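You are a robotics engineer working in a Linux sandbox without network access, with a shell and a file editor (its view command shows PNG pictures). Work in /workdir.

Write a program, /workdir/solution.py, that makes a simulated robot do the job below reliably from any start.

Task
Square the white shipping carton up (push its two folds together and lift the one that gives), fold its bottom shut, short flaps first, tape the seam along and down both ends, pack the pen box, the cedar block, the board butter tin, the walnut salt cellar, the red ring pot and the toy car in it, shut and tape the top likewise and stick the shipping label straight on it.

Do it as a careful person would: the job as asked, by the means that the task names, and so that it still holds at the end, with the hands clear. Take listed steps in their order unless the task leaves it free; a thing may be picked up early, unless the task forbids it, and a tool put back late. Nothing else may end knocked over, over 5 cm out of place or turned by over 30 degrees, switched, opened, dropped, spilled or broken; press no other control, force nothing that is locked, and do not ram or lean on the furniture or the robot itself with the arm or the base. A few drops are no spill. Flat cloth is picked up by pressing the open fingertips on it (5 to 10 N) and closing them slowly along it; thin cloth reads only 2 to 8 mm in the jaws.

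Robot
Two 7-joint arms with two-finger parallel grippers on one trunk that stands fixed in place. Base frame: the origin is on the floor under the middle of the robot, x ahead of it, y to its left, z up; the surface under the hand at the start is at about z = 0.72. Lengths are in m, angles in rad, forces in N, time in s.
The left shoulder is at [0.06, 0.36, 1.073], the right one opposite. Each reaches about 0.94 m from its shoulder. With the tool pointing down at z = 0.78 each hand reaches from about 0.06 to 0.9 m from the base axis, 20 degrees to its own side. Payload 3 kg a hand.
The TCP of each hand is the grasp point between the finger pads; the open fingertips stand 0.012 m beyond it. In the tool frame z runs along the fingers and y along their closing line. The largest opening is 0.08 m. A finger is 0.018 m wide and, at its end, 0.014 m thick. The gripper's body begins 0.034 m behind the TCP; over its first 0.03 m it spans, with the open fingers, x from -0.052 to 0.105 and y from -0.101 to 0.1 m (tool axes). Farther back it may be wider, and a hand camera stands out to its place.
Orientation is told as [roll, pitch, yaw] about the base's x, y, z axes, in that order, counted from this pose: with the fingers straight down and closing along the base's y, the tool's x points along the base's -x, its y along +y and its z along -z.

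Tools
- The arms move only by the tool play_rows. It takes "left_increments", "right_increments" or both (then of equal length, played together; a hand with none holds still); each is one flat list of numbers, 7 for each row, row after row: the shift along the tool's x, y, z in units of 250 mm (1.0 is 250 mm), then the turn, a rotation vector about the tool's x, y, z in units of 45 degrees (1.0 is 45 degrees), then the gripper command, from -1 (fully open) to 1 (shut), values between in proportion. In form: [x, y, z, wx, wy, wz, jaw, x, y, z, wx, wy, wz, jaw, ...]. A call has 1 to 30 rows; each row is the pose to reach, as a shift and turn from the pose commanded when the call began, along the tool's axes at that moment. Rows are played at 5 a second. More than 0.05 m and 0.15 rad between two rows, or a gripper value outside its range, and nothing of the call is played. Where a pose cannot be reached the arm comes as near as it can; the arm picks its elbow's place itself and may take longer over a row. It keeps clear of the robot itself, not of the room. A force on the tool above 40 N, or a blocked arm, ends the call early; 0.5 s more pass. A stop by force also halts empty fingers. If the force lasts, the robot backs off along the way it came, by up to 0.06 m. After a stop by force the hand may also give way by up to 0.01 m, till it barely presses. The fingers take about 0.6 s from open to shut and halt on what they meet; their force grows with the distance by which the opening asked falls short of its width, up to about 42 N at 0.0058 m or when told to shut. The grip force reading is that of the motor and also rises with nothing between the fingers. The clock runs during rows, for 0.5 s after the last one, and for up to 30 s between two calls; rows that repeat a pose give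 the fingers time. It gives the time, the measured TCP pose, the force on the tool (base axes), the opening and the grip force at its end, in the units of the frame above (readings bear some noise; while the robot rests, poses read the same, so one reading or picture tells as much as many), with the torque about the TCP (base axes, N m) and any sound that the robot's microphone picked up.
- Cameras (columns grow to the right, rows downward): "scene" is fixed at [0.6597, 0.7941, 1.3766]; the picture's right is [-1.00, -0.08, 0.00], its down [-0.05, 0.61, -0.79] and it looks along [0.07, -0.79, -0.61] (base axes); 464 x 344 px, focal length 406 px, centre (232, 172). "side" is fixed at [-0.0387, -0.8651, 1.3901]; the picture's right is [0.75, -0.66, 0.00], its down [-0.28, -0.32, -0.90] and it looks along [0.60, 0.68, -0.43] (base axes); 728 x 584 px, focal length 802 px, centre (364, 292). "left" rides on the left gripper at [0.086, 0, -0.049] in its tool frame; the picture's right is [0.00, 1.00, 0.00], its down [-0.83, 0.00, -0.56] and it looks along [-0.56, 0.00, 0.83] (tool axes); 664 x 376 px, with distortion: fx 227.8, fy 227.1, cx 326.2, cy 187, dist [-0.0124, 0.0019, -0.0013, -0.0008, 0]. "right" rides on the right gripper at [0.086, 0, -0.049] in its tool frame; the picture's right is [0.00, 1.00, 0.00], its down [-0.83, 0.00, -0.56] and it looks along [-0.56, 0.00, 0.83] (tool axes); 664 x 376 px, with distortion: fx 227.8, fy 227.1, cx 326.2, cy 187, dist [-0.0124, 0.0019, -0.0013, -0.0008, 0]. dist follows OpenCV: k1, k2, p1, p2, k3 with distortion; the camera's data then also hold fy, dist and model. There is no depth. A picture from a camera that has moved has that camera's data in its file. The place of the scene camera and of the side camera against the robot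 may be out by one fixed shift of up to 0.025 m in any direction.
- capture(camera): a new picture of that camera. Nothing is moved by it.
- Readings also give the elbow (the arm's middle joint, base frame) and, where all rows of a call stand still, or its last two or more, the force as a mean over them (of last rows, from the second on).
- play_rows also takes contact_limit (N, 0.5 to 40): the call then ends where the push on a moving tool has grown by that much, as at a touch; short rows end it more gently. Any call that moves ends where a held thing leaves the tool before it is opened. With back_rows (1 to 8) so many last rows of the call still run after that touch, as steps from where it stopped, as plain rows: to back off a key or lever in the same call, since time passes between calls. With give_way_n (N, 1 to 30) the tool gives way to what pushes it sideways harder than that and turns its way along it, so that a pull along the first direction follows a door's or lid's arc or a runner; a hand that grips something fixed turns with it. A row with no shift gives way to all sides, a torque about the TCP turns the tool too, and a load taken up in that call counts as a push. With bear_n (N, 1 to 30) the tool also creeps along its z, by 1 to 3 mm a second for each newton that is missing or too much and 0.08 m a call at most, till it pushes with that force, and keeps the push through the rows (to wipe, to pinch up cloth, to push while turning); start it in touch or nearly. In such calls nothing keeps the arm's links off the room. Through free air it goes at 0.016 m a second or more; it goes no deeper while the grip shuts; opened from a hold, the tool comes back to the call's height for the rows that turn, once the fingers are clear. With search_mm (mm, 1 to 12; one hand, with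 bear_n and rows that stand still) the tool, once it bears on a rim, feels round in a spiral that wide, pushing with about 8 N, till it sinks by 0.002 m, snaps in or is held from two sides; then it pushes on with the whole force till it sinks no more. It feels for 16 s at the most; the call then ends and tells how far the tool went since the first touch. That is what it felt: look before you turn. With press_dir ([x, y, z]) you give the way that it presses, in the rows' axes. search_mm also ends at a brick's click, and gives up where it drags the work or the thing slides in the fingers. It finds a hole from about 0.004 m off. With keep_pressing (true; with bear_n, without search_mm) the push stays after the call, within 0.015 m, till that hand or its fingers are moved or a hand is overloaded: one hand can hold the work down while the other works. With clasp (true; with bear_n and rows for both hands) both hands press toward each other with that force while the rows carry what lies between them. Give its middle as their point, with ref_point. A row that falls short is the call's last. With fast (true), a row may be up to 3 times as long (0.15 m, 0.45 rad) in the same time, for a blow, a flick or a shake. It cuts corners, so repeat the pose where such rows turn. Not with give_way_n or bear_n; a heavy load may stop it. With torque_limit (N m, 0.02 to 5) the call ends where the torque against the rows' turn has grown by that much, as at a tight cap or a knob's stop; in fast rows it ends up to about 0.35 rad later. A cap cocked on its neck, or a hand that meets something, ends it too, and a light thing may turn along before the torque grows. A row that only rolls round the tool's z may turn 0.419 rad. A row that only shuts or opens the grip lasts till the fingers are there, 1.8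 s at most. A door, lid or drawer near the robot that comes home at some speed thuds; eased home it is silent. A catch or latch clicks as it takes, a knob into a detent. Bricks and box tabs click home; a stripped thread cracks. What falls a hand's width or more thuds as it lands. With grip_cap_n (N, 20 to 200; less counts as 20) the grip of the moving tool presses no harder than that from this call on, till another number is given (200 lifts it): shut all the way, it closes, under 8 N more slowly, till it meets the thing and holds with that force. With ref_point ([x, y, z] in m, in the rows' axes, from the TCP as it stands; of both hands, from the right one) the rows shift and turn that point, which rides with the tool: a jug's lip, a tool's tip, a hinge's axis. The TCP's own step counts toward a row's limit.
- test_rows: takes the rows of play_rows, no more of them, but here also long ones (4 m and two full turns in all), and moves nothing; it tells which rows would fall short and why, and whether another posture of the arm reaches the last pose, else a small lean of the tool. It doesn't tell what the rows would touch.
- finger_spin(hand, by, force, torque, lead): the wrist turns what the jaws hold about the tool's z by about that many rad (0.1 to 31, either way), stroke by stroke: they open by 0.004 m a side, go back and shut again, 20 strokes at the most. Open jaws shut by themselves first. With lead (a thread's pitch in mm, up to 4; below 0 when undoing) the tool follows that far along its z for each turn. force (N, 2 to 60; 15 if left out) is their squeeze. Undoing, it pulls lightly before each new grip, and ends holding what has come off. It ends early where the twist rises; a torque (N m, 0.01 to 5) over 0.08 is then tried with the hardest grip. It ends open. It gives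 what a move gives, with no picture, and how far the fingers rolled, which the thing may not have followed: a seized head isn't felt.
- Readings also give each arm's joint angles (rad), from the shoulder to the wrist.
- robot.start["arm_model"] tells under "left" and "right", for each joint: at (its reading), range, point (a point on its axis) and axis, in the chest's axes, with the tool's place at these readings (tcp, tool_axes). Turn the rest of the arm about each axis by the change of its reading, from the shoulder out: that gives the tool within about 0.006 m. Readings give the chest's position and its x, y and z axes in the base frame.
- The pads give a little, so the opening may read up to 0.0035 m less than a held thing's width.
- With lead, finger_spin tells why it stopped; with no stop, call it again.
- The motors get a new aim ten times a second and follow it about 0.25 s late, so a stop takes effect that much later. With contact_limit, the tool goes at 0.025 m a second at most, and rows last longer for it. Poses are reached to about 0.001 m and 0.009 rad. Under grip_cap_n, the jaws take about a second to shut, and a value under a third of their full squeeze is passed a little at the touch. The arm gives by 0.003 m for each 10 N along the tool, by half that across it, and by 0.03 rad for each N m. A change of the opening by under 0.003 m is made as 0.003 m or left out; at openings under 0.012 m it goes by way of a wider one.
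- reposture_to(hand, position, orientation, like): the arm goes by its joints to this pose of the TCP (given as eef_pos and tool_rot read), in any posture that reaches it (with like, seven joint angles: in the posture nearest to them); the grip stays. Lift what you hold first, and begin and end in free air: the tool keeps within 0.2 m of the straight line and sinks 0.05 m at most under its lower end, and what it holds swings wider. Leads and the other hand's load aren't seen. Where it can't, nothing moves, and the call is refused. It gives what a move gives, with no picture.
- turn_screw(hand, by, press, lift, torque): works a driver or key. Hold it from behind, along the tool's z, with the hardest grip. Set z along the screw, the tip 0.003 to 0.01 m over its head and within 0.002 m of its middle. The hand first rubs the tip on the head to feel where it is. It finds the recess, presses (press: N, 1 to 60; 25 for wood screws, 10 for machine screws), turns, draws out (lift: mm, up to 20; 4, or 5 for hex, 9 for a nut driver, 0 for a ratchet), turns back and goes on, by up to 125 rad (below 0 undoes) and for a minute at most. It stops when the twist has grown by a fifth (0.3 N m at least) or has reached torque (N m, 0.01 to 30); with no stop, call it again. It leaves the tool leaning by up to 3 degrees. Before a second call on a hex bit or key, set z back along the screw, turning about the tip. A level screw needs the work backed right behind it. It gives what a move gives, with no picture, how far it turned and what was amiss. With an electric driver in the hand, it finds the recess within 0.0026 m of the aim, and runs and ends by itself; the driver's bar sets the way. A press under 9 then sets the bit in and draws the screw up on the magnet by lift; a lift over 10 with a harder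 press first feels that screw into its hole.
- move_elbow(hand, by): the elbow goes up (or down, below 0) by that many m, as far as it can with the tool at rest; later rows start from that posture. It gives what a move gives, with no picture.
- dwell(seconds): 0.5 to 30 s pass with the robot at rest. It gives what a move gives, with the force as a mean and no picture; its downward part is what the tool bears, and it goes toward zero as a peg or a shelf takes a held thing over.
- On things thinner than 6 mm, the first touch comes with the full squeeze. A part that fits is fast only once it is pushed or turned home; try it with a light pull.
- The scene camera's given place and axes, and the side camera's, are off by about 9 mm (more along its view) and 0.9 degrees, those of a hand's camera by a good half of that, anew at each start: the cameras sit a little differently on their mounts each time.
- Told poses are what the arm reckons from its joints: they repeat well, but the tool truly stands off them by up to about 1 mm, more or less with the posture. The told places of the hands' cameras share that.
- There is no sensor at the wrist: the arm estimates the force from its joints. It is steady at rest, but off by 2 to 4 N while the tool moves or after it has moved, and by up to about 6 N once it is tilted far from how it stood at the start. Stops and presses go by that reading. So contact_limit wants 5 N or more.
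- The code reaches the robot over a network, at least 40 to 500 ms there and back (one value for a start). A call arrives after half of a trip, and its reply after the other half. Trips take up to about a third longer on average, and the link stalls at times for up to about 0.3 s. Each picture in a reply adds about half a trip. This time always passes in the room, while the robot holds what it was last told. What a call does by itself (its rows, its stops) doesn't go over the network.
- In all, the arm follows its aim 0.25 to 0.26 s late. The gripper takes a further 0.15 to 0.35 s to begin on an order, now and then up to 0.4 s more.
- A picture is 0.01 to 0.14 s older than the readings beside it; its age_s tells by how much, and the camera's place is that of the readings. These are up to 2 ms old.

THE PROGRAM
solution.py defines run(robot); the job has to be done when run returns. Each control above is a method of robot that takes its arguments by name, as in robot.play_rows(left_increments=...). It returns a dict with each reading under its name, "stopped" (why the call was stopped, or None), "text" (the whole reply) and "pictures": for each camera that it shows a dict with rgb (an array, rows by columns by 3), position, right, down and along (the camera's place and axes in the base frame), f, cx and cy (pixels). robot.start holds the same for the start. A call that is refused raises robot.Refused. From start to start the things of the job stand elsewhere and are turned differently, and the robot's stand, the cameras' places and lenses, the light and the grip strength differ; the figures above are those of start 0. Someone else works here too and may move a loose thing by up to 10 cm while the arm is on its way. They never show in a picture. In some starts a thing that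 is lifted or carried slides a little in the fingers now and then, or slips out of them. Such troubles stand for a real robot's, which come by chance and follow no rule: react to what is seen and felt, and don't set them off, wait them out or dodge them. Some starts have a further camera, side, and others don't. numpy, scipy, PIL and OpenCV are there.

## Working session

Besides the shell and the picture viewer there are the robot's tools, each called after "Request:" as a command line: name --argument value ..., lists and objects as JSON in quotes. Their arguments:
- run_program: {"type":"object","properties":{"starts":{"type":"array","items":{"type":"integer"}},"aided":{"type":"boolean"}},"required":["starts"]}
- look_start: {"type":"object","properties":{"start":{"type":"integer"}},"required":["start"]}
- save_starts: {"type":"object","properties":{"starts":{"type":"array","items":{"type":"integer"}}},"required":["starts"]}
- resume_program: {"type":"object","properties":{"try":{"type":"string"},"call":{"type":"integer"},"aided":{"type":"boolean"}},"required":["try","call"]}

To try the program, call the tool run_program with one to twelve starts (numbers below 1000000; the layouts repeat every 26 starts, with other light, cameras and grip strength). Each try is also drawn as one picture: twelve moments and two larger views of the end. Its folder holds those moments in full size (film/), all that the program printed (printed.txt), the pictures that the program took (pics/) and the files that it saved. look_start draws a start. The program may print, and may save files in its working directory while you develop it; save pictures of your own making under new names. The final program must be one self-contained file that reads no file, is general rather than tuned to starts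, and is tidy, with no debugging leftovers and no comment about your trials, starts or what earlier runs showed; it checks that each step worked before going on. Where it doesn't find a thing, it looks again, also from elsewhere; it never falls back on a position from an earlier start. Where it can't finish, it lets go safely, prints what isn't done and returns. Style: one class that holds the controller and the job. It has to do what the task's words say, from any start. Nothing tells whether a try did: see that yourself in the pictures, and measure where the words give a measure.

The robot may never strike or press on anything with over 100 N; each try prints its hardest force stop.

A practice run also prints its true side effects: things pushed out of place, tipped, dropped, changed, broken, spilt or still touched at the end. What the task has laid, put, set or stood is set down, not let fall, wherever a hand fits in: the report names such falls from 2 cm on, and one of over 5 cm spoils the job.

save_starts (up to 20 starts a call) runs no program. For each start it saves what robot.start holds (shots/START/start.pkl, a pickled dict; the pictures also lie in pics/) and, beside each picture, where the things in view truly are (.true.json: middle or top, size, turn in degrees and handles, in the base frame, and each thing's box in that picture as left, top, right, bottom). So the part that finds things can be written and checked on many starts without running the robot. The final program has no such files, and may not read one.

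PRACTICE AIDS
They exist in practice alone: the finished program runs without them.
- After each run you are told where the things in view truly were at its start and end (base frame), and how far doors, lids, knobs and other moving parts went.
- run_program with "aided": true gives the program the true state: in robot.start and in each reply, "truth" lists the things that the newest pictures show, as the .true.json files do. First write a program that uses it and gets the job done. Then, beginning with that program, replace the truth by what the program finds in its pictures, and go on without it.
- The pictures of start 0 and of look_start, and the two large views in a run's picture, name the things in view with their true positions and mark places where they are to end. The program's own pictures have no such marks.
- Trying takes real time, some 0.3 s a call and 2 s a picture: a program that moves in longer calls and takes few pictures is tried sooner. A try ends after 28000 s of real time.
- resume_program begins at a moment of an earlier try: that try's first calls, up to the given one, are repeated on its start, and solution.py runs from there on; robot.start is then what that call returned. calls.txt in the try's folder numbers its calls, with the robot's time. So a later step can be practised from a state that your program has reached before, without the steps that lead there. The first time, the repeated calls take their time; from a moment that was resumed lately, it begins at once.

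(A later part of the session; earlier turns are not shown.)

```bash
cd /workdir && cat src/p6_job.py src/p7_job.py src/p9_run.py src/aid.py
```

```text
    # ------------------------------------------------------------------ packing

    def find_good(self, name):
        """Look for a good on the order board, then beside the box and in it."""
        yaw = -90 + (0, -40, 40)[self.tries % 3] * GOODS[name].row  # tells where the jaws go round a round good
        x, y = self.box[:2, 3]
        lookouts = [(frame([0.72, 0.22, 0.98], DOWN), (0.77, 0.22)),
                    (frame([0.68, 0.14, 1.02], turn(Z, -50) @ DOWN), (0.72, 0.12)),
                    (frame([x + 0.03, y, 1.02], turn(Z, heading(self.box)) @ DOWN), (x, y)),
                    (frame([x - 0.03, y - 0.05, 1.0], turn(Z, heading(self.box) - 80) @ DOWN), (x, y)),
                    (frame([0.62, 0.3, 1.05], DOWN), (0.77, 0.28))]
        return self.sight("left", name, [(lookout, raised(on_table(*middle, yaw), BOARD_TOP)) for lookout, middle in lookouts])

    @staticmethod
    def over_good(good, row, offset, height, lean=None):
        """The left hand over a good, jaws across it; far from the shoulder it leans outward to reach."""
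        R = turn(Z, 55 * row + wrap(heading(good) - 90 + 35 * row, 180)) @ DOWN
        place = good[:3, 3] + offset * R[:, 0] + height * Z
        if lean is None:
            lean = np.interp(np.linalg.norm(place[:2] - SHOULDER), [0.778, 0.81, 0.835], [0, 8, 16])
        return frame(place, turn(R[:, 0], math.copysign(lean, -R[1, 0])) @ R)

    def draw_nearer(self, name, good):
        """Press the farther fingertip on a good that lies beyond reach and drag it toward the robot."""
        row = GOODS[name].row

        def touch(T):
            over = self.over_good(T, row, -0.02 * row, GOODS[name].height, 13)
            pose = shifted(over, -FINGERTIP * over[:3, 2] - 0.04 * over[:3, 1] * np.sign(over[0, 1]))
            return shifted(pose, X * min(0.005, 0.833 - np.linalg.norm(pose[:2, 3] - SHOULDER)))

        good = self.home_in("left", name, good, lambda T: shifted(touch(T), [-0.04, 0, 0.07]))
        self.move(left=raised(touch(good), 0.04))
        self.move(left=raised(touch(good), 0.008), contact_limit=10)
        self.move(left=raised(touch(good), -0.005), pace=0.003)
        outward = unit(self.aimed["left"][:3, 1] * self.aimed["left"][0, 1] * [1, 1, 0])
        self.move(left=shifted(self.aimed["left"], (0.79 - good[0, 3]) * outward), pace=0.005)
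        self.move(left=raised(self.aimed["left"], 0.1))

    def pick(self, name, good):
        """Take a good and lift it over the flaps' height."""
        width, waist, _, height, row, offset = GOODS[name][:6]
        good = self.home_in("left", name, good, lambda T: raised(self.over_good(T, row, offset, height), 0.06))
        grasp = self.over_good(good, row, offset, height)
        self.move(left=raised(grasp, 0.035))
        self.grip("left", width + 0.016)
        self.move(left=grasp, contact_limit=10)
        gap = self.grip("left", 0, grip_cap_n=20)
        if gap < 0.012 or abs(gap - waist) > 0.004 * (1 + self.tries) ** 2:
            raise Trouble(f"the jaws missed the {name}")
        self.unload = partial(self.put_down, "left", grasp)
        self.move(left=raised(grasp, 0.02), pace=0.007)
        self.move(left=self.lifted("left", TABLE + 0.233), pace=0.03)

    def in_box(self, row, height, along=0.0, lean=0.0):
        """The left hand inside the box, with its camera turned away from that row's wall."""
        return self.box @ frame([along, row * 0.026 + self.midway(), FLOOR + height], turn(Y, -lean) @ aim(-Z, -row * Y))

    def set_down(self, name):
        """Lower the held good into the middle of the box, where the hand fits, till it stands."""
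        good, at, gap = GOODS[name], partial(self.in_box, GOODS[name].row), self.gap("left")
        along, lean = good.down
        standing = good.grasp * cos(lean) + good.width / 2 * abs(sin(lean))
        self.travel(left=[at(0.225), at(0.205)], pace=0.03)
        if not self.attempt(left=[at(0.075), at(standing + 0.014, along, lean)], contact_limit=12):
            self.attempt(left=at(standing - 0.001, along, lean), contact_limit=8)
        if self.grip("left", 0) < gap / 2:
            raise Trouble(f"the {name} has left the jaws")
        if self.aimed["left"][2, 3] - at(standing)[2, 3] > (0.045 if self.tries else 0.018):
            raise Trouble(f"something is in the way of the {name}")
        self.grip("left", max(good.width, gap) + 0.008)
        self.unload = None
        self.packed.add(name)
        self.move(left=[(raised(self.aimed["left"], 0.003), max(good.width, gap) + 0.016),
                        at(good.height + 0.022, 0.014 * np.sign(good.goal))], pace=0.008, twist=4)

    def push_aside(self, name):
        """Get the shut fingers behind a good and open them, so that a finger's back pushes it to its end of the box."""
        good, at = GOODS[name], partial(self.in_box, GOODS[name].row)
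        end, face, low = np.sign(good.goal), abs(good.goal) - good.width / 2 - 0.018, max(0.024, good.height - 0.003)
        self.move(left=(at(good.height + 0.023, *good.behind), 0), pace=0.012, twist=6)
        self.grip("left", 0)
        self.move(left=at(good.height + 0.007, *good.behind), contact_limit=8)
        self.move(left=[at(low, -0.008 * end, -4), at(low, min(face, 0.014) * end, 1.5 * end - 3.5)], pace=0.004, twist=3)
        self.move(left=[(self.aimed["left"], opening) for opening in np.linspace(0, 2 * max(face - 0.014, 0), 8)])
        self.move(left=(at(low + 0.004, 0, -2), 0.01), pace=0.01)

    def fetch(self, name, good, cramped):
        """Take a good from where it lies; if that is close beside the box, the box makes way meanwhile."""
        if cramped:
            self.park("left")
            self.drag_box(shifted(self.box, -0.11 * self.box[:3, 1]))
            self.park("right")
            good = self.find_good(name)
        if np.linalg.norm(good[:2, 3] - SHOULDER) > 0.815:
            self.draw_nearer(name, good)
            good = self.find_good(name)
        self.pick(name, good)
        if cramped:
            self.move(left=shifted(self.aimed["left"], 0.2 * Y), pace=0.03)
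            self.drag_box(on_table(*WORKPLACE))
            self.park("right")

    def pack(self, name):
        if not self.stands_at(WORKPLACE):
            return self.place_box(WORKPLACE)
        at = partial(self.in_box, GOODS[name].row)
        self.travel(right=PARKED["right"])
        good = self.find_good(name)
        along, across = np.abs(apply(np.linalg.inv(self.box), good[:3, 3])[:2])
        if along < HALF_LENGTH and across < HALF_WIDTH:  # it has slipped into the box
            self.packed.add(name)
            self.travel(left=[self.lifted("left"), (at(0.225), 0)])
            self.move(left=at(0.075), contact_limit=12)
        else:
            self.fetch(name, good, cramped=along < HALF_LENGTH + 0.1 and across < HALF_WIDTH + 0.115)
            self.set_down(name)
        if GOODS[name].behind:
            self.push_aside(name)
        self.move(left=[raised(self.aimed["left"], 0.03), at(0.08), at(0.25)], pace=0.025)

    # ------------------------------------------------------------------ the label

    @staticmethod
    def at_label(edge, back, up, pitch):
        """The right hand behind a label's edge, with one finger above the other."""
        return edge @ frame([-back, 0, up], aim([cos(pitch), 0, -sin(pitch)], -Y))

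    def take_label(self):
        """Pinch the label's overhanging edge and draw it off its feeder."""
        self.travel(left=PARKED["left"])
        lookouts = [self.viewpoint([0.93, -0.3, 0.79], azimuth, 50, 0.3) for azimuth in (180, -140)]
        feeder = self.sight("right", "shipping label", [(lookout, on_table(0.93, -0.3, -90)) for lookout in lookouts])
        feeder = self.home_in("right", "shipping label", feeder,
                              lambda T: self.viewpoint(T[:3, 3] + 0.075 * Z, heading(T) - 90, 50, 0.21))
        edge = feeder @ frame([0, -0.05, 0.08], turn(Z, 90))
        self.reposture("right", self.at_label(edge, 0.08, 0.14, 30), "label")
        self.travel(right=(self.at_label(edge, 0.035, 0, 30), 0.034))
        self.grip("right", 0.034)
        self.move(right=self.at_label(edge, 0, 0, 30), contact_limit=8)
        self.move(right=(self.at_label(edge, -0.001, 0.006, 30), 0.012))
        self.move(right=[(self.at_label(edge, -0.002, 0.009, 30), 0)] * 3, grip_cap_n=20)
        self.grip("right", 0)
        self.move(right=self.at_label(edge, 0.012, 0.022, 30), pace=0.005)
        self.move(right=[self.at_label(edge, 0.054, 0.053, 30), self.at_label(edge, 0.12, 0.16, 40)], pace=0.012)

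    def at_wiper(self, along, across, height, swing=-10, lean=26):
        """The shut left fingertips, leaning so that they slide on the box's top."""
        R = turn(Z, swing) @ turn(X, -lean) @ aim(-Z, Y)
        return self.on_deck([along, LABEL_LINE + across, height + 0.0045] - FINGERTIP * R[:, 2], R)

    def lay_label(self):
        """Lay the label along the left flap; the left hand pins it while the right slips out."""
        edge, pin = self.on_deck([-0.045, LABEL_LINE, 0.002]), partial(self.at_wiper, swing=-32, lean=33)
        self.travel([(pin(0.06, 0.14, 0.15), 0), pin(0.06, 0.1, 0.06)], self.at_label(edge, 0, 0.14, 40), pace=0.025)
        self.move(right=[self.at_label(edge, -0.008, 0.075, 40), self.at_label(edge, 0, 0.037, 46)], pace=0.005)
        self.move(left=[pin(0.045, 0.02, 0.025), pin(0.042, 0, 0.01)], pace=0.015)
        self.move(left=pin(0.042, 0, -0.002), pace=0.003)
        self.grip("right", 0.016)
        self.move(right=self.at_label(edge, 0.035, 0.04, 48), pace=0.003)
        self.travel(right=self.at_label(edge, 0.1, 0.16, 45))
        self.reset("right")

    def wipe_label(self):
        """The right hand holds the box while the left wipes the label down in three lines."""
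        hold = self.on_deck([0, -0.068, 0.0105], turn(X, 40) @ aim(-Z, -Y))
        self.travel(right=[(shifted(hold, 0.08 * Z - 0.08 * self.box[:3, 1]), 0.06), raised(hold, 0.02)])
        self.move(right=hold, pace=0.005)
        self.move(left=[self.at_wiper(0.03, 0, -0.002), self.at_wiper(-0.052, 0, -0.002)], pace=0.008, twist=4)
        for across in (-0.026, 0.026):
            self.move(left=[raised(self.aimed["left"], 0.014), self.at_wiper(0.052, across, 0.01)], pace=0.02)
            self.move(left=self.at_wiper(0.052, across, -0.002), pace=0.004)
            self.move(left=self.at_wiper(-0.052, across, -0.002), pace=0.008)
        self.move(raised(self.aimed["left"], 0.04), raised(hold, 0.04))
        self.reset(*HANDS)

    def label(self):
        if not self.stands_at(LABEL_PLACE):
            return self.place_box(LABEL_PLACE)
        self.take_label()
        self.lay_label()
        self.wipe_label()

    def label_outline(self, p, eye):
        T, t = raised(on_table(*p), self.deck + 0.002), np.linspace(-0.9, 0.9, 14)[:, None]
        inward = np.repeat([X, -X, Y, -Y], len(t), 0)
        along = np.cross(Z, inward)
        points = (np.tile(t, (4, 1)) * along - inward) * [0.057, 0.038, 0]
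        return apply(T, points), along @ T[:3, :3].T, inward @ T[:3, :3].T, np.ones(len(points), bool)

    def is_labelled(self):
        """Whether the pictures show the label straight on the box's top, where it covers the tape's edge."""
        p = np.r_[self.on_deck([-0.007, LABEL_LINE, 0])[:2, 3], heading(self.box)]
        p, share = self.refine(self.views, self.label_outline, self.search(self.views, self.label_outline, p, 0.03, 10, 0.003),
                               np.array([0.01, 0.01, 3]))
        return share > 0.6 and abs(p[2] - heading(self.box)) < 6

    # ------------------------------------------------------------------ the job

    def steps(self):
        """The job in its order. Each step has its words, its action and the test of whether it is done."""
        def folded(flap, angle):
            return self.flaps[flap] > angle

        def shutting(face):
            return [(f"fold the {face}'s first short flap", partial(self.fold_short_flap, 1), partial(folded, (1, 0), 57)),
                    (f"fold the {face}'s other short flap", partial(self.fold_short_flap, -1), partial(folded, (-1, 0), 57)),
                    ("set the box right for taping", partial(self.place_box, WORKPLACE), partial(self.stands_at, WORKPLACE)),
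                    (f"fold the {face}'s first long flap", self.fold_right_flap, partial(folded, (0, -1), 30)),
                    (f"fold the {face}'s other long flap", self.fold_left_flap, partial(folded, (0, 1), 30)),
                    (f"tape the {face}", self.tape, self.is_taped)]

        return [("push the carton's folds together", self.push_folds, lambda: self.shear > 7),
                ("square the carton up", self.break_creases, lambda: self.shear > 60),
                ("stand it on end", self.stand_up, lambda: self.box is not None),
                *shutting("bottom"),
                ("turn the box over", self.turn_over, lambda: self.deck == UPRIGHT),
                *[(f"pack the {name}", partial(self.pack, name), partial(self.packed.__contains__, name)) for name in GOODS],
                *shutting("top"),
                ("stick the label on", self.label, self.is_labelled)]

    def achieve(self, what, action, done):
        """Look, act and look again until a step is seen to be done. Returns whether it is."""
        troubled = False
        for self.tries in range(TRIES + 1):
            try:
                if troubled:
                    self.let_go()
                self.views, troubled = self.views or self.find_carton(), False
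                if done():
                    return True
                if self.tries < TRIES:
                    self.views = None
                    action()
            except (Trouble, ValueError, cv2.error) as trouble:
                print(f"While trying to {what}: {trouble}")
                self.views, troubled = None, True
        return False

    def run(self):
        steps = self.steps()
        while steps and self.achieve(*steps[0]):
            steps.pop(0)
        try:
            self.let_go() if steps else self.park(*HANDS)
        except Trouble as trouble:
            print(f"The hands could not be brought clear: {trouble}")
        print("Not done: " + "; ".join(step[0] for step in steps) + "." if steps else "The job is done.")


def run(robot):
    CartonPacker(robot).run()


import pickle, base64, time, builtins, traceback
LOG = open("log.txt", "w")


def print(*a, show=True):
    builtins.print(*a, file=LOG, flush=True)
    if show: builtins.print(*[str(x)[:200] for x in a])


def log(*a):
    print(*a, show=False)


class Dev(CartonPacker):
    calls = 0
    step = ""

    def call(self, control, **a):
        self.calls += 1
        r = super().call(control, **a)
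        self._heard = " ".join(l[7:] for l in r["text"].splitlines() if l.startswith("heard"))
        if any(w in self._heard for w in ("thud", "crack", "bang")): print("HEARD", self.calls, self.step, self._heard)
        return r

    def where(self):
        return [f"{f.name}:{f.lineno}" for f in traceback.extract_stack() if f.name in CartonPacker.__dict__ and f.name not in ("attempt", "move", "travel", "play", "where", "run", "achieve", "grip", "roll", "move_clasped")]

    def play(self, rows, **o):
        self._heard = ""
        stop = super().play(rows, **o)
        s = f"[{self.calls} {self.readings['time_s']:.0f}s] {(self.where() or ['?'])[-1]}"
        B = self.box if self.box is not None else on_table(0, 0, 0)
        for h in rows:
            P, e = self.pose(h), self.give(h) @ B[:3, :3] * 1000
            s += f" | {h[0]} {np.round(P[:3,3],3).tolist()} e{e.round(1).tolist()} F{np.round(self.force(h) @ B[:3, :3]).astype(int).tolist()} g{self.gap(h):.4f}"
            if h == "right" and self.gun_rest is not None and self.unload:
                r = (np.linalg.inv(self.on_deck([0, 0, 0])) @ self.aimed[h] @ self.roller)[:3, 3]
                s += f" G{self.readings['right_grip_force']:.0f} roller{r[::2].round(4).tolist()} give{(self.give(h, self.roller[:3, 3]) @ B[:3, :3] * 1000).round(1).tolist()}"
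        log(s.replace(", ", ","), self._heard)
        if stop:
            log("   STOP", self.calls, stop[:150], {h: self.readings[h + "_joint angles"] for h in rows} if "short" in stop else "")
        if HOOK: exec(HOOK, {**globals(), "self": self, "where": self.where(), "rows": rows})
        return stop

    def things(self):
        return {t["name"].replace("white shipping carton", "C"): t for t in self.readings.get("truth", [])}

    def true_box(self, T):
        t = T["C"]; yaw = heading(self.box) + wrap(t["yaw"] - heading(self.box), 180)
        c = np.array(t["centre"]); v = turn(Z, yaw) @ Y
        if "C back wall" in T: m = (c + T["C back wall"]["centre"]) / 2
        else: m = c + v * 0.087 * np.sign(v @ (self.box[:3, 3] - c))
        box = on_table(m[0], m[1], yaw); flaps = {k: 0.0 for k in FLAPS}
        for n, f in T.items():
            if "flap" in n and f["pivot"][2] > TABLE + self.deck - 0.02:
                p = apply(np.linalg.inv(box), f["pivot"])
                flaps[(int(np.sign(p[0])), 0) if abs(p[0]) > abs(p[1]) else (0, int(np.sign(p[1])))] = f["now"]
        return box, flaps

    def capture(self, hand):
        reply = self.call("capture", camera=hand)
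        r = self.make_view(hand, reply["pictures"][hand])
        pickle.dump(dict(view=SimpleNamespace(**{**r.__dict__, "tones": None, "clear": None}), truth=reply.get("truth"), step=self.step, call=self.calls, where=self.where(),
                         state={k: getattr(self, k, None) for k in ("box", "deck", "flaps", "tube", "shear", "strips")},
                         tool={h: self.pose(h) for h in HANDS}), open(f"view_{self.calls:03d}_{hand}.pkl", "wb"))
        self._seen = {**getattr(self, "_seen", {}), **self.things()}
        return r

    def look(self, *hands):
        self._seen = {}
        return super().look(*hands)

    def spot(self, view, name, *a):
        score, T = super().spot(view, name, *a)
        t = self._seen.get("red tape gun" if name == "tape gun" else name)
        log("   spot", name, round(float(score), 2), T[:3, 3].round(4), round(heading(T), 1), t and (t["centre"], t["yaw"], t.get("tilt")))
        return score, T

    def refine(self, views, outline, p, slack, reaches=(4, 3, 2, 2)):
        q, share = super().refine(views, outline, p, slack, reaches)
        if len(reaches) == 4 and self.tube is not None: log("   fit", q[:2].round(4), q[2:].round(1).tolist(), round(float(share), 2))
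        return q, share

    def coverage(self, view, colour, points):
        c = super().coverage(view, colour, points)
        if colour == "tape": log("   tape", view.hand, c.round(1).tolist() if False else " ".join(f"{x:.1f}" for x in c))
        return c

    def see_box(self, views):
        super().see_box(views)
        if "C" in self._seen:
            box, flaps = self.true_box(self._seen)
            goods = [f"{n.split()[-1]} {apply(np.linalg.inv(box), t['centre']).round(3).tolist()} y{t.get('yaw')} t{t.get('tilt')}" for n, t in self._seen.items() if n in self.packed]
            log("   true", box[:2, 3].round(4), round(heading(box)), [flaps[f] for f in FLAPS], "; ".join(goods).replace(", ", ","))

    def save(self, name):
        state = {k: v for k, v in self.__dict__.items() if k not in ("robot", "readings", "views", "unload") and not k.startswith("_")}
        pickle.dump({**state, "calls": self.calls}, open(f"state_{name}.pkl", "wb"))

    def steps(self):
        steps = super().steps()
        self._names = [s[0] for s in steps]
        return steps[FIRST or 0:None if LAST is None else LAST + 1]

    def achieve(self, what, action, done):
        k = self._names.index(what); self.step = what
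        self.save(k)
        log(f"== {k} {what} call={self.calls} t={self.readings['time_s']:.0f} real={time.time()-T0:.0f}")
        ok = super().achieve(what, action, done)
        if self.tries > 1: print(f"-- {k} {what}: {self.tries} tries, call {self.calls}")
        self.save(k + 1)
        return ok


def run(robot):
    global T0
    T0 = time.time()
    job = Dev(robot)
    if STATE:
        job.__dict__.update(pickle.loads(base64.b64decode(STATE)))
    exec(CODE, {**globals(), 'job': job, 'self': job})
    if not ONLY: job.run()
    print(f"== end call={job.calls} t={job.readings['time_s']:.0f} real={time.time()-T0:.0f}")
```

Request:
run_program --starts '[0,4,7]' --aided true

```text
start 0: the program ran to its end; ended at 1130 s after 602 calls; force stops 0; side effects: none; picture: runs/064_start0/film.png
truly, at the start (base frame, m): white shipping carton middle [0.688, -0.039, 0.722], turned -82.0 degrees; pen box middle [0.887, 0.225, 0.747], turned -89.0 degrees; white shipping carton inside top [0.644, -0.045, 0.808], turned -82.0 degrees; cedar block middle [0.72, 0.181, 0.746], turned -93.0 degrees; board butter tin middle [0.805, 0.273, 0.748], turned -90.0 degrees; walnut salt cellar middle [0.805, 0.179, 0.753], turned -90.0 degrees; red ring pot middle [0.72, 0.275, 0.752], turned -90.0 degrees; toy car middle [0.645, 0.225, 0.752], turned -86.0 degrees; shipping label middle [0.928, -0.304, 0.795], turned -91.0 degrees; order board middle [0.765, 0.225, 0.727], turned -90.0 degrees; white shipping carton back bottom flap middle [0.619, -0.22, 0.732], turned to 0.0 degrees (shut 90.0, open 0.0); white shipping carton right bottom flap middle [0.628, -0.255, 0.725], turned to -0.0 degrees (shut 90.0, open 0.0); white shipping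 carton back wall middle [0.712, -0.207, 0.732], turned to 178.0 degrees (shut 90.0, open 0.0); white shipping carton right wall middle [0.717, -0.242, 0.725], turned to 2.0 degrees (shut 90.0, open 0.0); white shipping carton left bottom flap middle [0.594, -0.017, 0.729], turned to 0.0 degrees (shut 90.0, open 0.0); white shipping carton front bottom flap middle [0.595, -0.052, 0.722], turned to 0.0 degrees (shut 90.0, open 0.0)
truly, at the end (base frame, m): white shipping carton middle [0.677, -0.087, 0.772], turned -175.0 degrees; pen box middle [0.674, -0.001, 0.735], turned -85.0 degrees; white shipping carton inside top [0.669, 0.0, 0.728], turned -175.0 degrees; cedar block middle [0.62, 0.032, 0.738], turned -91.0 degrees; board butter tin middle [0.751, 0.04, 0.74], turned -73.0 degrees; walnut salt cellar middle [0.757, -0.026, 0.746], turned -130.0 degrees; red ring pot middle [0.581, -0.039, 0.745], turned -80.0 degrees; toy car middle [0.576, 0.026, 0.744], turned -95.0 degrees; shipping label middle [0.664, 0.042, 0.825], turned -85.0 degrees; white shipping carton back top flap middle [0.665, 0.043, 0.823], turned to 90.2 degrees (shut 90.0, open 0.0); white shipping carton back wall middle [0.661, 0.086, 0.772], turned to 90.2 degrees (shut 90.0, open 0.0); white shipping carton right top flap middle [0.59, -0.007, 0.819], turned to 89.9 degrees (shut 90.0, open 0.0); red tape gun middle [0.752, -0.467, 0.749], turned 3.0 degrees; white shipping carton right wall middle [0.547, -0.011, 0.772], turned to 89.8 degrees (shut 90.0, open 0.0); order board middle [0.765, 0.225, 0.727], turned -90.0 degrees; white shipping carton left top flap middle [0.747, 0.006, 0.819], turned to 89.9 degrees (shut 90.0, open 0.0)
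truly, parts that move: white shipping carton back bottom flap turns from 90 (shut) to 0 (open) degrees: 0 at the start, -0.3 to 90.3 on the way, 90 at the end; white shipping carton right bottom flap turns from 90 (shut) to 0 (open) degrees: -0 at the start, -0 to 123.3 on the way, 89.7 at the end; white shipping carton back wall turns from 90 (shut) to 0 (open) degrees: 178 at the start, 45 to 178 on the way, 90.2 at the end; white shipping carton right wall turns from 90 (shut) to 0 (open) degrees: 2 at the start, 2 to 135 on the way, 89.8 at the end; white shipping carton left bottom flap turns from 90 (shut) to 0 (open) degrees: 0 at the start, -0.1 to 122.2 on the way, 89.7 at the end; white shipping carton front bottom flap turns from 90 (shut) to 0 (open) degrees: 0 at the start, -1.2 to 90.3 on the way, 90 at the end; white shipping carton left wall turns from 90 (shut) to 0 (open) degrees: 2 at the start, 2 to 92.4 on the way, 89.8 at the end; white shipping carton left top flap turns from 90 (shut) to 0 (open) degrees: 0 at the start, -1.5 to 122.2 on the way, 89.9 at the end
While trying to pack the walnut salt cellar: stopped in row 4 (left hand): the held thing left the tool; the commanded pose is now the measured one
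-- 13 pack the walnut salt cellar: 2 tries, call 363
-- 22 stick the label on: 2 tries, call 601
The job is done.
== end call=602 t=1130 real=1453

start 4: the program ran to its end; ended at 1217 s after 630 calls; force stops 0; side effects: none; picture: runs/064_start4/film.png
truly, at the start (base frame, m): white shipping carton middle [0.721, -0.053, 0.722], turned -92.0 degrees; pen box middle [0.887, 0.225, 0.747], turned -89.0 degrees; white shipping carton inside top [0.677, -0.051, 0.808], turned -92.0 degrees; cedar block middle [0.72, 0.181, 0.746], turned -93.0 degrees; board butter tin middle [0.805, 0.273, 0.748], turned -90.0 degrees; walnut salt cellar middle [0.805, 0.179, 0.753], turned -90.0 degrees; red ring pot middle [0.72, 0.275, 0.752], turned -90.0 degrees; toy car middle [0.645, 0.225, 0.752], turned -86.0 degrees; shipping label middle [0.951, -0.301, 0.795], turned -86.0 degrees; white shipping carton back bottom flap middle [0.621, -0.218, 0.732], turned to 0.0 degrees (shut 90.0, open 0.0); white shipping carton right bottom flap middle [0.623, -0.254, 0.725], turned to -0.0 degrees (shut 90.0, open 0.0); white shipping carton front bottom flap middle [0.628, -0.049, 0.722], turned to 0.0 degrees (shut 90.0, open 0.0); white shipping carton left bottom flap middle [0.633, -0.014, 0.729], turned to 0.0 degrees (shut 90.0, open 0.0); white shipping carton back wall middle [0.714, -0.222, 0.732], turned to 178.0 degrees (shut 90.0, open 0.0); white shipping carton right wall middle [0.713, -0.258, 0.725], turned to 2.0 degrees (shut 90.0, open 0.0); white shipping carton left wall middle [0.723, -0.018, 0.729], turned to 2.0 degrees (shut 90.0, open 0.0)
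truly, at the end (base frame, m): white shipping carton middle [0.677, -0.087, 0.772], turned -175.0 degrees; pen box middle [0.676, 0.0, 0.735], turned -85.0 degrees; white shipping carton inside top [0.67, 0.0, 0.728], turned -175.0 degrees; cedar block middle [0.622, 0.033, 0.738], turned -89.0 degrees; board butter tin middle [0.753, 0.034, 0.74], turned -92.0 degrees; walnut salt cellar middle [0.757, -0.025, 0.746], turned -88.0 degrees; red ring pot middle [0.582, -0.037, 0.745], turned -95.0 degrees; toy car middle [0.578, 0.028, 0.744], turned -94.0 degrees; shipping label middle [0.661, 0.041, 0.825], turned -85.0 degrees; white shipping carton back top flap middle [0.666, 0.043, 0.823], turned to 90.1 degrees (shut 90.0, open 0.0); white shipping carton back wall middle [0.663, 0.086, 0.772], turned to 90.2 degrees (shut 90.0, open 0.0); white shipping carton right top flap middle [0.592, -0.006, 0.819], turned to 89.9 degrees (shut 90.0, open 0.0); white shipping carton right wall middle [0.549, -0.01, 0.772], turned to 89.8 degrees (shut 90.0, open 0.0); order board middle [0.765, 0.225, 0.727], turned -90.0 degrees; white shipping carton front top flap middle [0.674, -0.044, 0.823], turned to 90.0 degrees (shut 90.0, open 0.0); white shipping carton left top flap middle [0.748, 0.006, 0.819], turned to 89.9 degrees (shut 90.0, open 0.0)
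truly, parts that move: white shipping carton back bottom flap turns from 90 (shut) to 0 (open) degrees: 0 at the start, -0.7 to 90.3 on the way, 90 at the end; white shipping carton right bottom flap turns from 90 (shut) to 0 (open) degrees: -0 at the start, -0 to 123.8 on the way, 89.7 at the end; white shipping carton front bottom flap turns from 90 (shut) to 0 (open) degrees: 0 at the start, -0.8 to 90.3 on the way, 90 at the end; white shipping carton left bottom flap turns from 90 (shut) to 0 (open) degrees: 0 at the start, -0.2 to 123.7 on the way, 89.7 at the end; white shipping carton back wall turns from 90 (shut) to 0 (open) degrees: 178 at the start, 45 to 178 on the way, 90.2 at the end; white shipping carton right wall turns from 90 (shut) to 0 (open) degrees: 2 at the start, 2 to 135 on the way, 89.8 at the end; white shipping carton left wall turns from 90 (shut) to 0 (open) degrees: 2 at the start, 2 to 91.1 on the way, 89.8 at the end; white shipping carton right top flap turns from 90 (shut) to 0 (open) degrees: -0 at the start, -0 to 121.8 on the way, 89.9 at the end
While trying to tape the bottom: stopped in row 4 (right hand): the held thing left the tool; the commanded pose is now the measured one
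-- 8 tape the bottom: 3 tries, call 245
-- 22 stick the label on: 2 tries, call 629
The job is done.
== end call=630 t=1217 real=1500

start 7: the program ran to its end; ended at 1086 s after 576 calls; force stops 0; side effects: none; picture: runs/064_start7/film.png
truly, at the start (base frame, m): white shipping carton middle [0.69, -0.063, 0.722], turned -90.0 degrees; pen box middle [0.887, 0.225, 0.747], turned -89.0 degrees; white shipping carton inside top [0.645, -0.062, 0.808], turned -90.0 degrees; cedar block middle [0.72, 0.181, 0.746], turned -93.0 degrees; board butter tin middle [0.805, 0.273, 0.748], turned -90.0 degrees; walnut salt cellar middle [0.805, 0.179, 0.753], turned -90.0 degrees; red ring pot middle [0.72, 0.275, 0.752], turned -90.0 degrees; toy car middle [0.645, 0.225, 0.752], turned -86.0 degrees; shipping label middle [0.949, -0.26, 0.795], turned -87.0 degrees; white shipping carton back bottom flap middle [0.595, -0.232, 0.732], turned to 0.0 degrees (shut 90.0, open 0.0); white shipping carton front bottom flap middle [0.596, -0.062, 0.722], turned to 0.0 degrees (shut 90.0, open 0.0); white shipping carton right bottom flap middle [0.599, -0.267, 0.725], turned to -0.0 degrees (shut 90.0, open 0.0); white shipping carton left bottom flap middle [0.6, -0.027, 0.729], turned to 0.0 degrees (shut 90.0, open 0.0); white shipping carton back wall middle [0.689, -0.232, 0.732], turned to 178.0 degrees (shut 90.0, open 0.0); white shipping carton right wall middle [0.689, -0.268, 0.725], turned to 2.0 degrees (shut 90.0, open 0.0); white shipping carton left wall middle [0.69, -0.027, 0.729], turned to 2.0 degrees (shut 90.0, open 0.0)
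truly, at the end (base frame, m): white shipping carton middle [0.676, -0.087, 0.772], turned -176.0 degrees; pen box middle [0.676, 0.01, 0.735], turned -86.0 degrees; white shipping carton inside top [0.669, -0.001, 0.728], turned -176.0 degrees; cedar block middle [0.622, 0.03, 0.738], turned -91.0 degrees; board butter tin middle [0.751, 0.034, 0.74], turned -82.0 degrees; walnut salt cellar middle [0.759, -0.026, 0.746], turned -94.0 degrees; red ring pot middle [0.586, -0.039, 0.745], turned -82.0 degrees; toy car middle [0.575, 0.026, 0.744], turned -100.0 degrees; shipping label middle [0.66, 0.041, 0.825], turned -85.0 degrees; white shipping carton back top flap middle [0.666, 0.043, 0.823], turned to 90.2 degrees (shut 90.0, open 0.0); white shipping carton back wall middle [0.662, 0.086, 0.772], turned to 90.2 degrees (shut 90.0, open 0.0); white shipping carton right top flap middle [0.591, -0.006, 0.819], turned to 89.9 degrees (shut 90.0, open 0.0); red tape gun middle [0.749, -0.454, 0.749], turned -1.0 degrees; white shipping carton right wall middle [0.548, -0.01, 0.772], turned to 89.8 degrees (shut 90.0, open 0.0); order board middle [0.765, 0.225, 0.727], turned -90.0 degrees; white shipping carton front top flap middle [0.673, -0.044, 0.823], turned to 90.1 degrees (shut 90.0, open 0.0)
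truly, parts that move: white shipping carton back bottom flap turns from 90 (shut) to 0 (open) degrees: 0 at the start, -0.2 to 90.3 on the way, 90 at the end; white shipping carton front bottom flap turns from 90 (shut) to 0 (open) degrees: 0 at the start, -0.8 to 90.3 on the way, 90 at the end; white shipping carton right bottom flap turns from 90 (shut) to 0 (open) degrees: -0 at the start, -0 to 124 on the way, 89.7 at the end; white shipping carton left bottom flap turns from 90 (shut) to 0 (open) degrees: 0 at the start, -0.1 to 123.6 on the way, 89.7 at the end; white shipping carton back wall turns from 90 (shut) to 0 (open) degrees: 178 at the start, 45 to 178 on the way, 90.2 at the end; white shipping carton right wall turns from 90 (shut) to 0 (open) degrees: 2 at the start, 2 to 135 on the way, 89.8 at the end; white shipping carton left wall turns from 90 (shut) to 0 (open) degrees: 2 at the start, 2 to 91.1 on the way, 89.8 at the end; white shipping carton back top flap turns from 90 (shut) to 0 (open) degrees: 0 at the start, -0.4 to 90.3 on the way, 90.2 at the end
-- 22 stick the label on: 2 tries, call 575
The job is done.
== end call=576 t=1086 real=1434
```

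```bash
cd /workdir && sed -n '/^== 22/,$p' runs/064_start7/log.txt | cut -c1-230
```

```text
== 22 stick the label on call=514 t=966 real=1265
   fit [ 0.7088 -0.023 ] [-11.4] 0.31
[515 967s] park:288 | l [0.52,0.28,1.06] e[0.2,-0.1,0.2] F[1,-3,1] g0.0787 | r [0.52,-0.4,1.06] e[-0.4,0.1,-0.1] F[-3,1,1] g0.0799 
[518 974s] slide_box:811 | l [0.702,0.047,0.801] e[0.2,-0.1,-0.3] F[3,-4,-1] g0.0695 | r [0.65,-0.204,0.802] e[-0.2,-0.0,-0.2] F[-3,0,0] g0.0698 
[519 977s] close_clasp:757 | l [0.697,0.022,0.802] e[0.5,5.2,0.1] F[0,5,-2] g0.0697 | r [0.657,-0.179,0.802] e[1.1,-5.3,-0.0] F[-3,-10,0] g0.0698 
[520 980s] slide_box:813 | l [0.664,0.101,0.802] e[0.1,4.1,0.5] F[1,2,-1] g0.0697 | r [0.679,-0.104,0.802] e[3.1,-6.1,0.3] F[-1,-11,0] g0.0698 
[521 981s] slide_box:815 | l [0.661,0.128,0.802] e[-0.3,-0.1,0.0] F[1,-4,-1] g0.0695 | r [0.679,-0.128,0.801] e[-0.1,0.5,-0.4] F[-2,1,-1] g0.0698 
[522 983s] slide_box:816 | l [0.658,0.172,1.002] e[-0.4,-0.3,0.2] F[0,-5,-1] g0.0695 | r [0.682,-0.173,1.002] e[-0.4,-0.1,0.3] F[-3,1,-1] g0.0698 
[523 984s] reset:293 | l [0.658,0.172,1.049] e[-0.1,-0.4,-0.8] F[0,-4,-1] g0.0695 
[525 987s] reset:293 | r [0.682,-0.173,1.05] e[0.0,-0.1,-0.2] F[-2,2,-1] g0.0698 
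[527 991s] rise:284 | l [0.52,0.28,1.06] e[0.2,0.2,0.0] F[-1,-3,0] g0.0695 | r [0.52,-0.4,1.06] e[0.3,-0.5,0.0] F[-1,2,0] g0.0698 
[528 993s] find_carton:556 | l [0.571,0.158,1.041] e[0.2,-0.6,-0.4] F[1,-2,0] g0.0776 | r [0.572,-0.159,1.041] e[0.7,0.0,0.0] F[-2,2,-1] g0.0799 
[529 994s] look:348 | l [0.571,0.158,1.041] e[0.1,-0.3,-0.1] F[1,-2,1] g0.0776 | r [0.571,-0.159,1.041] e[0.5,0.0,0.0] F[-1,2,0] g0.0799 
   fit [6.714e-01 4.000e-04] [4.2] 0.61
   true [ 6.7e-01 -5.0e-04] 4 [90.2, 90.0, 90.2, 90.0] box [0.008,0.01,0.016] y-87.0 t0; block [-0.045,0.034,0.018] y-91.0 t0; tin [0.085,0.028,0.02] y-83.0 t0; cellar [0.087,-0.033,0.026] y-95.0 t0; pot [-0.086,-0.032,0.025] y-83
   fit [0.6827 0.0617] [4.1] 0.25
[532 996s] take_label:1178 | l [0.52,0.28,1.06] e[0.1,-0.3,-0.2] F[-2,-2,0] g0.0776 
[533 999s] sight:672 | r [0.796,-0.301,0.959] e[0.1,-0.6,-0.3] F[-2,2,-1] g0.0799 
[534 999s] look:348 | r [0.796,-0.3,0.959] e[-0.2,-0.3,-0.1] F[-2,3,-1] g0.0799 
   spot shipping label 0.91 [ 0.951  -0.2595  0.72  ] -86.7 ([0.949, -0.26, 0.795], -87.0, 0)
[536 1001s] home_in:683 | r [0.887,-0.263,0.907] e[0.3,-0.2,0.5] F[-2,2,1] g0.0799 
[537 1002s] look:348 | r [0.886,-0.263,0.907] e[0.1,-0.0,0.4] F[-3,2,0] g0.0799 
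   spot shipping label 0.9 [ 0.951  -0.2595  0.72  ] -86.7 ([0.949, -0.26, 0.795], -87.0, 0)
[540 1008s] take_label:1185 | r [0.866,-0.265,0.801] e[-0.1,-0.3,0.7] F[-5,5,0] g0.0338 
[541 1009s] take_label:1186 | r [0.866,-0.265,0.8] e[-0.4,-0.4,0.3] F[-6,2,-1] g0.0338 
[542 1011s] take_label:1187 | r [0.901,-0.262,0.8] e[-0.1,-0.1,-0.4] F[-5,2,-2] g0.0338 
[543 1012s] take_label:1188 | r [0.902,-0.262,0.806] e[0.1,-0.0,0.2] F[-5,4,-2] g0.0119 
[544 1014s] take_label:1189 | r [0.904,-0.262,0.811] e[0.6,0.4,1.6] F[-3,3,1] g0.0005 
[545 1015s] take_label:1190 | r [0.904,-0.262,0.811] e[0.5,0.5,1.6] F[-3,3,1] g0.0005 
[546 1016s] take_label:1191 | r [0.889,-0.262,0.822] e[0.0,0.6,-0.3] F[-3,4,-1] g0.0005 
[547 1020s] take_label:1192 | r [0.781,-0.27,0.959] e[0.1,-0.5,-0.8] F[-2,2,0] g0.0005 
[548 1025s] lay_label:1202 | l [0.724,0.152,0.899] e[0.4,0.2,0.7] F[1,-2,1] g0.0000 | r [0.623,0.039,0.966] e[-0.5,-0.0,0.3] F[-5,1,1] g0.0005 
[549 1030s] lay_label:1203 | r [0.624,0.039,0.863] e[0.4,0.2,0.2] F[-3,3,-1] g0.0005 
[550 1032s] lay_label:1204 | l [0.713,0.051,0.848] e[-0.5,-0.4,-0.4] F[0,-2,1] g0.0000 
[551 1033s] lay_label:1205 | l [0.713,0.051,0.84] e[-0.4,-0.3,4.1] F[-3,-2,8] g0.0000 
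[552 1034s] lay_label:1206 | r [0.623,0.039,0.863] e[-0.4,-0.3,0.4] F[-4,2,-1] g0.0166 
[553 1037s] lay_label:1207 | r [0.589,0.036,0.866] e[0.1,-0.0,0.5] F[-3,2,0] g0.0166 
[554 1039s] lay_label:1208 | r [0.524,0.031,0.985] e[0.3,-0.9,-0.5] F[-3,2,0] g0.0166 
[555 1040s] reset:293 | r [0.524,0.032,1.05] e[0.2,-0.2,-0.5] F[-4,4,-2] g0.0166 
[557 1047s] wipe_label:1214 | r [0.677,-0.068,0.855] e[0.3,-0.1,0.6] F[-1,1,-1] g0.0603 
[558 1048s] wipe_label:1215 | r [0.677,-0.067,0.84] e[0.5,-0.0,5.8] F[-6,0,13] g0.0601 
[559 1052s] wipe_label:1216 | l [0.619,0.045,0.84] e[2.2,1.1,3.1] F[4,-1,5] g0.0000 
[560 1054s] wipe_label:1218 | l [0.722,0.025,0.85] e[-0.7,-0.2,0.8] F[-1,-2,1] g0.0000 
[561 1056s] wipe_label:1219 | l [0.722,0.025,0.84] e[-0.3,-0.2,2.5] F[-2,-3,3] g0.0000 
[562 1059s] wipe_label:1220 | l [0.621,0.019,0.84] e[2.0,1.2,2.7] F[5,-3,5] g0.0000 
[563 1061s] wipe_label:1218 | l [0.718,0.077,0.849] e[-0.4,-0.0,0.1] F[-2,-3,-1] g0.0000 
[564 1062s] wipe_label:1219 | l [0.719,0.077,0.84] e[-0.3,-0.1,2.7] F[0,-2,7] g0.0000 
[565 1065s] wipe_label:1220 | l [0.617,0.071,0.84] e[2.0,0.8,3.1] F[5,-4,4] g0.0000 
[566 1067s] wipe_label:1221 | l [0.615,0.07,0.877] e[-0.1,0.4,0.4] F[-1,-3,0] g0.0000 | r [0.676,-0.068,0.873] e[-0.1,-1.0,-1.0] F[1,2,1] g0.0603 
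[567 1068s] reset:293 | l [0.615,0.07,1.05] e[0.1,0.8,0.1] F[-1,-4,0] g0.0000 
[569 1073s] reset:293 | r [0.677,-0.068,1.049] e[0.3,-0.4,-0.9] F[0,2,0] g0.0603 
[571 1078s] rise:284 | l [0.52,0.28,1.06] e[-0.3,0.1,-0.1] F[0,-3,1] g0.0000 | r [0.52,-0.4,1.06] e[0.4,0.3,0.4] F[-1,1,1] g0.0603 
[572 1081s] find_carton:556 | l [0.572,0.159,1.041] e[-0.1,0.2,0.0] F[0,-3,0] g0.0796 | r [0.573,-0.159,1.041] e[0.4,-0.6,-0.2] F[-3,2,2] g0.0799 
[573 1082s] look:348 | l [0.572,0.159,1.041] e[-0.1,0.2,0.0] F[0,-3,0] g0.0796 | r [0.573,-0.159,1.041] e[0.4,-0.6,-0.1] F[-3,2,2] g0.0799 
   fit [0.6702 0.0008] [4.6] 0.74
   true [ 6.69e-01 -5.00e-04] 4 [90.1, 89.9, 90.2, 89.9] box [0.008,0.01,0.015] y-86.0 t0; block [-0.045,0.034,0.018] y-91.0 t0; tin [0.084,0.029,0.02] y-82.0 t0; cellar [0.088,-0.032,0.026] y-94.0 t0; pot [-0.085,-0.033,0.025] y-
   fit [0.6605 0.0411] [5.5] 0.97
-- 22 stick the label on: 2 tries, call 575
[576 1086s] park:288 | l [0.52,0.28,1.06] e[-0.1,0.2,0.2] F[-1,-4,0] g0.0796 | r [0.521,-0.399,1.06] e[0.7,0.5,-0.2] F[-2,3,0] g0.0799 
The job is done.
== end call=576 t=1086 real=1434
```

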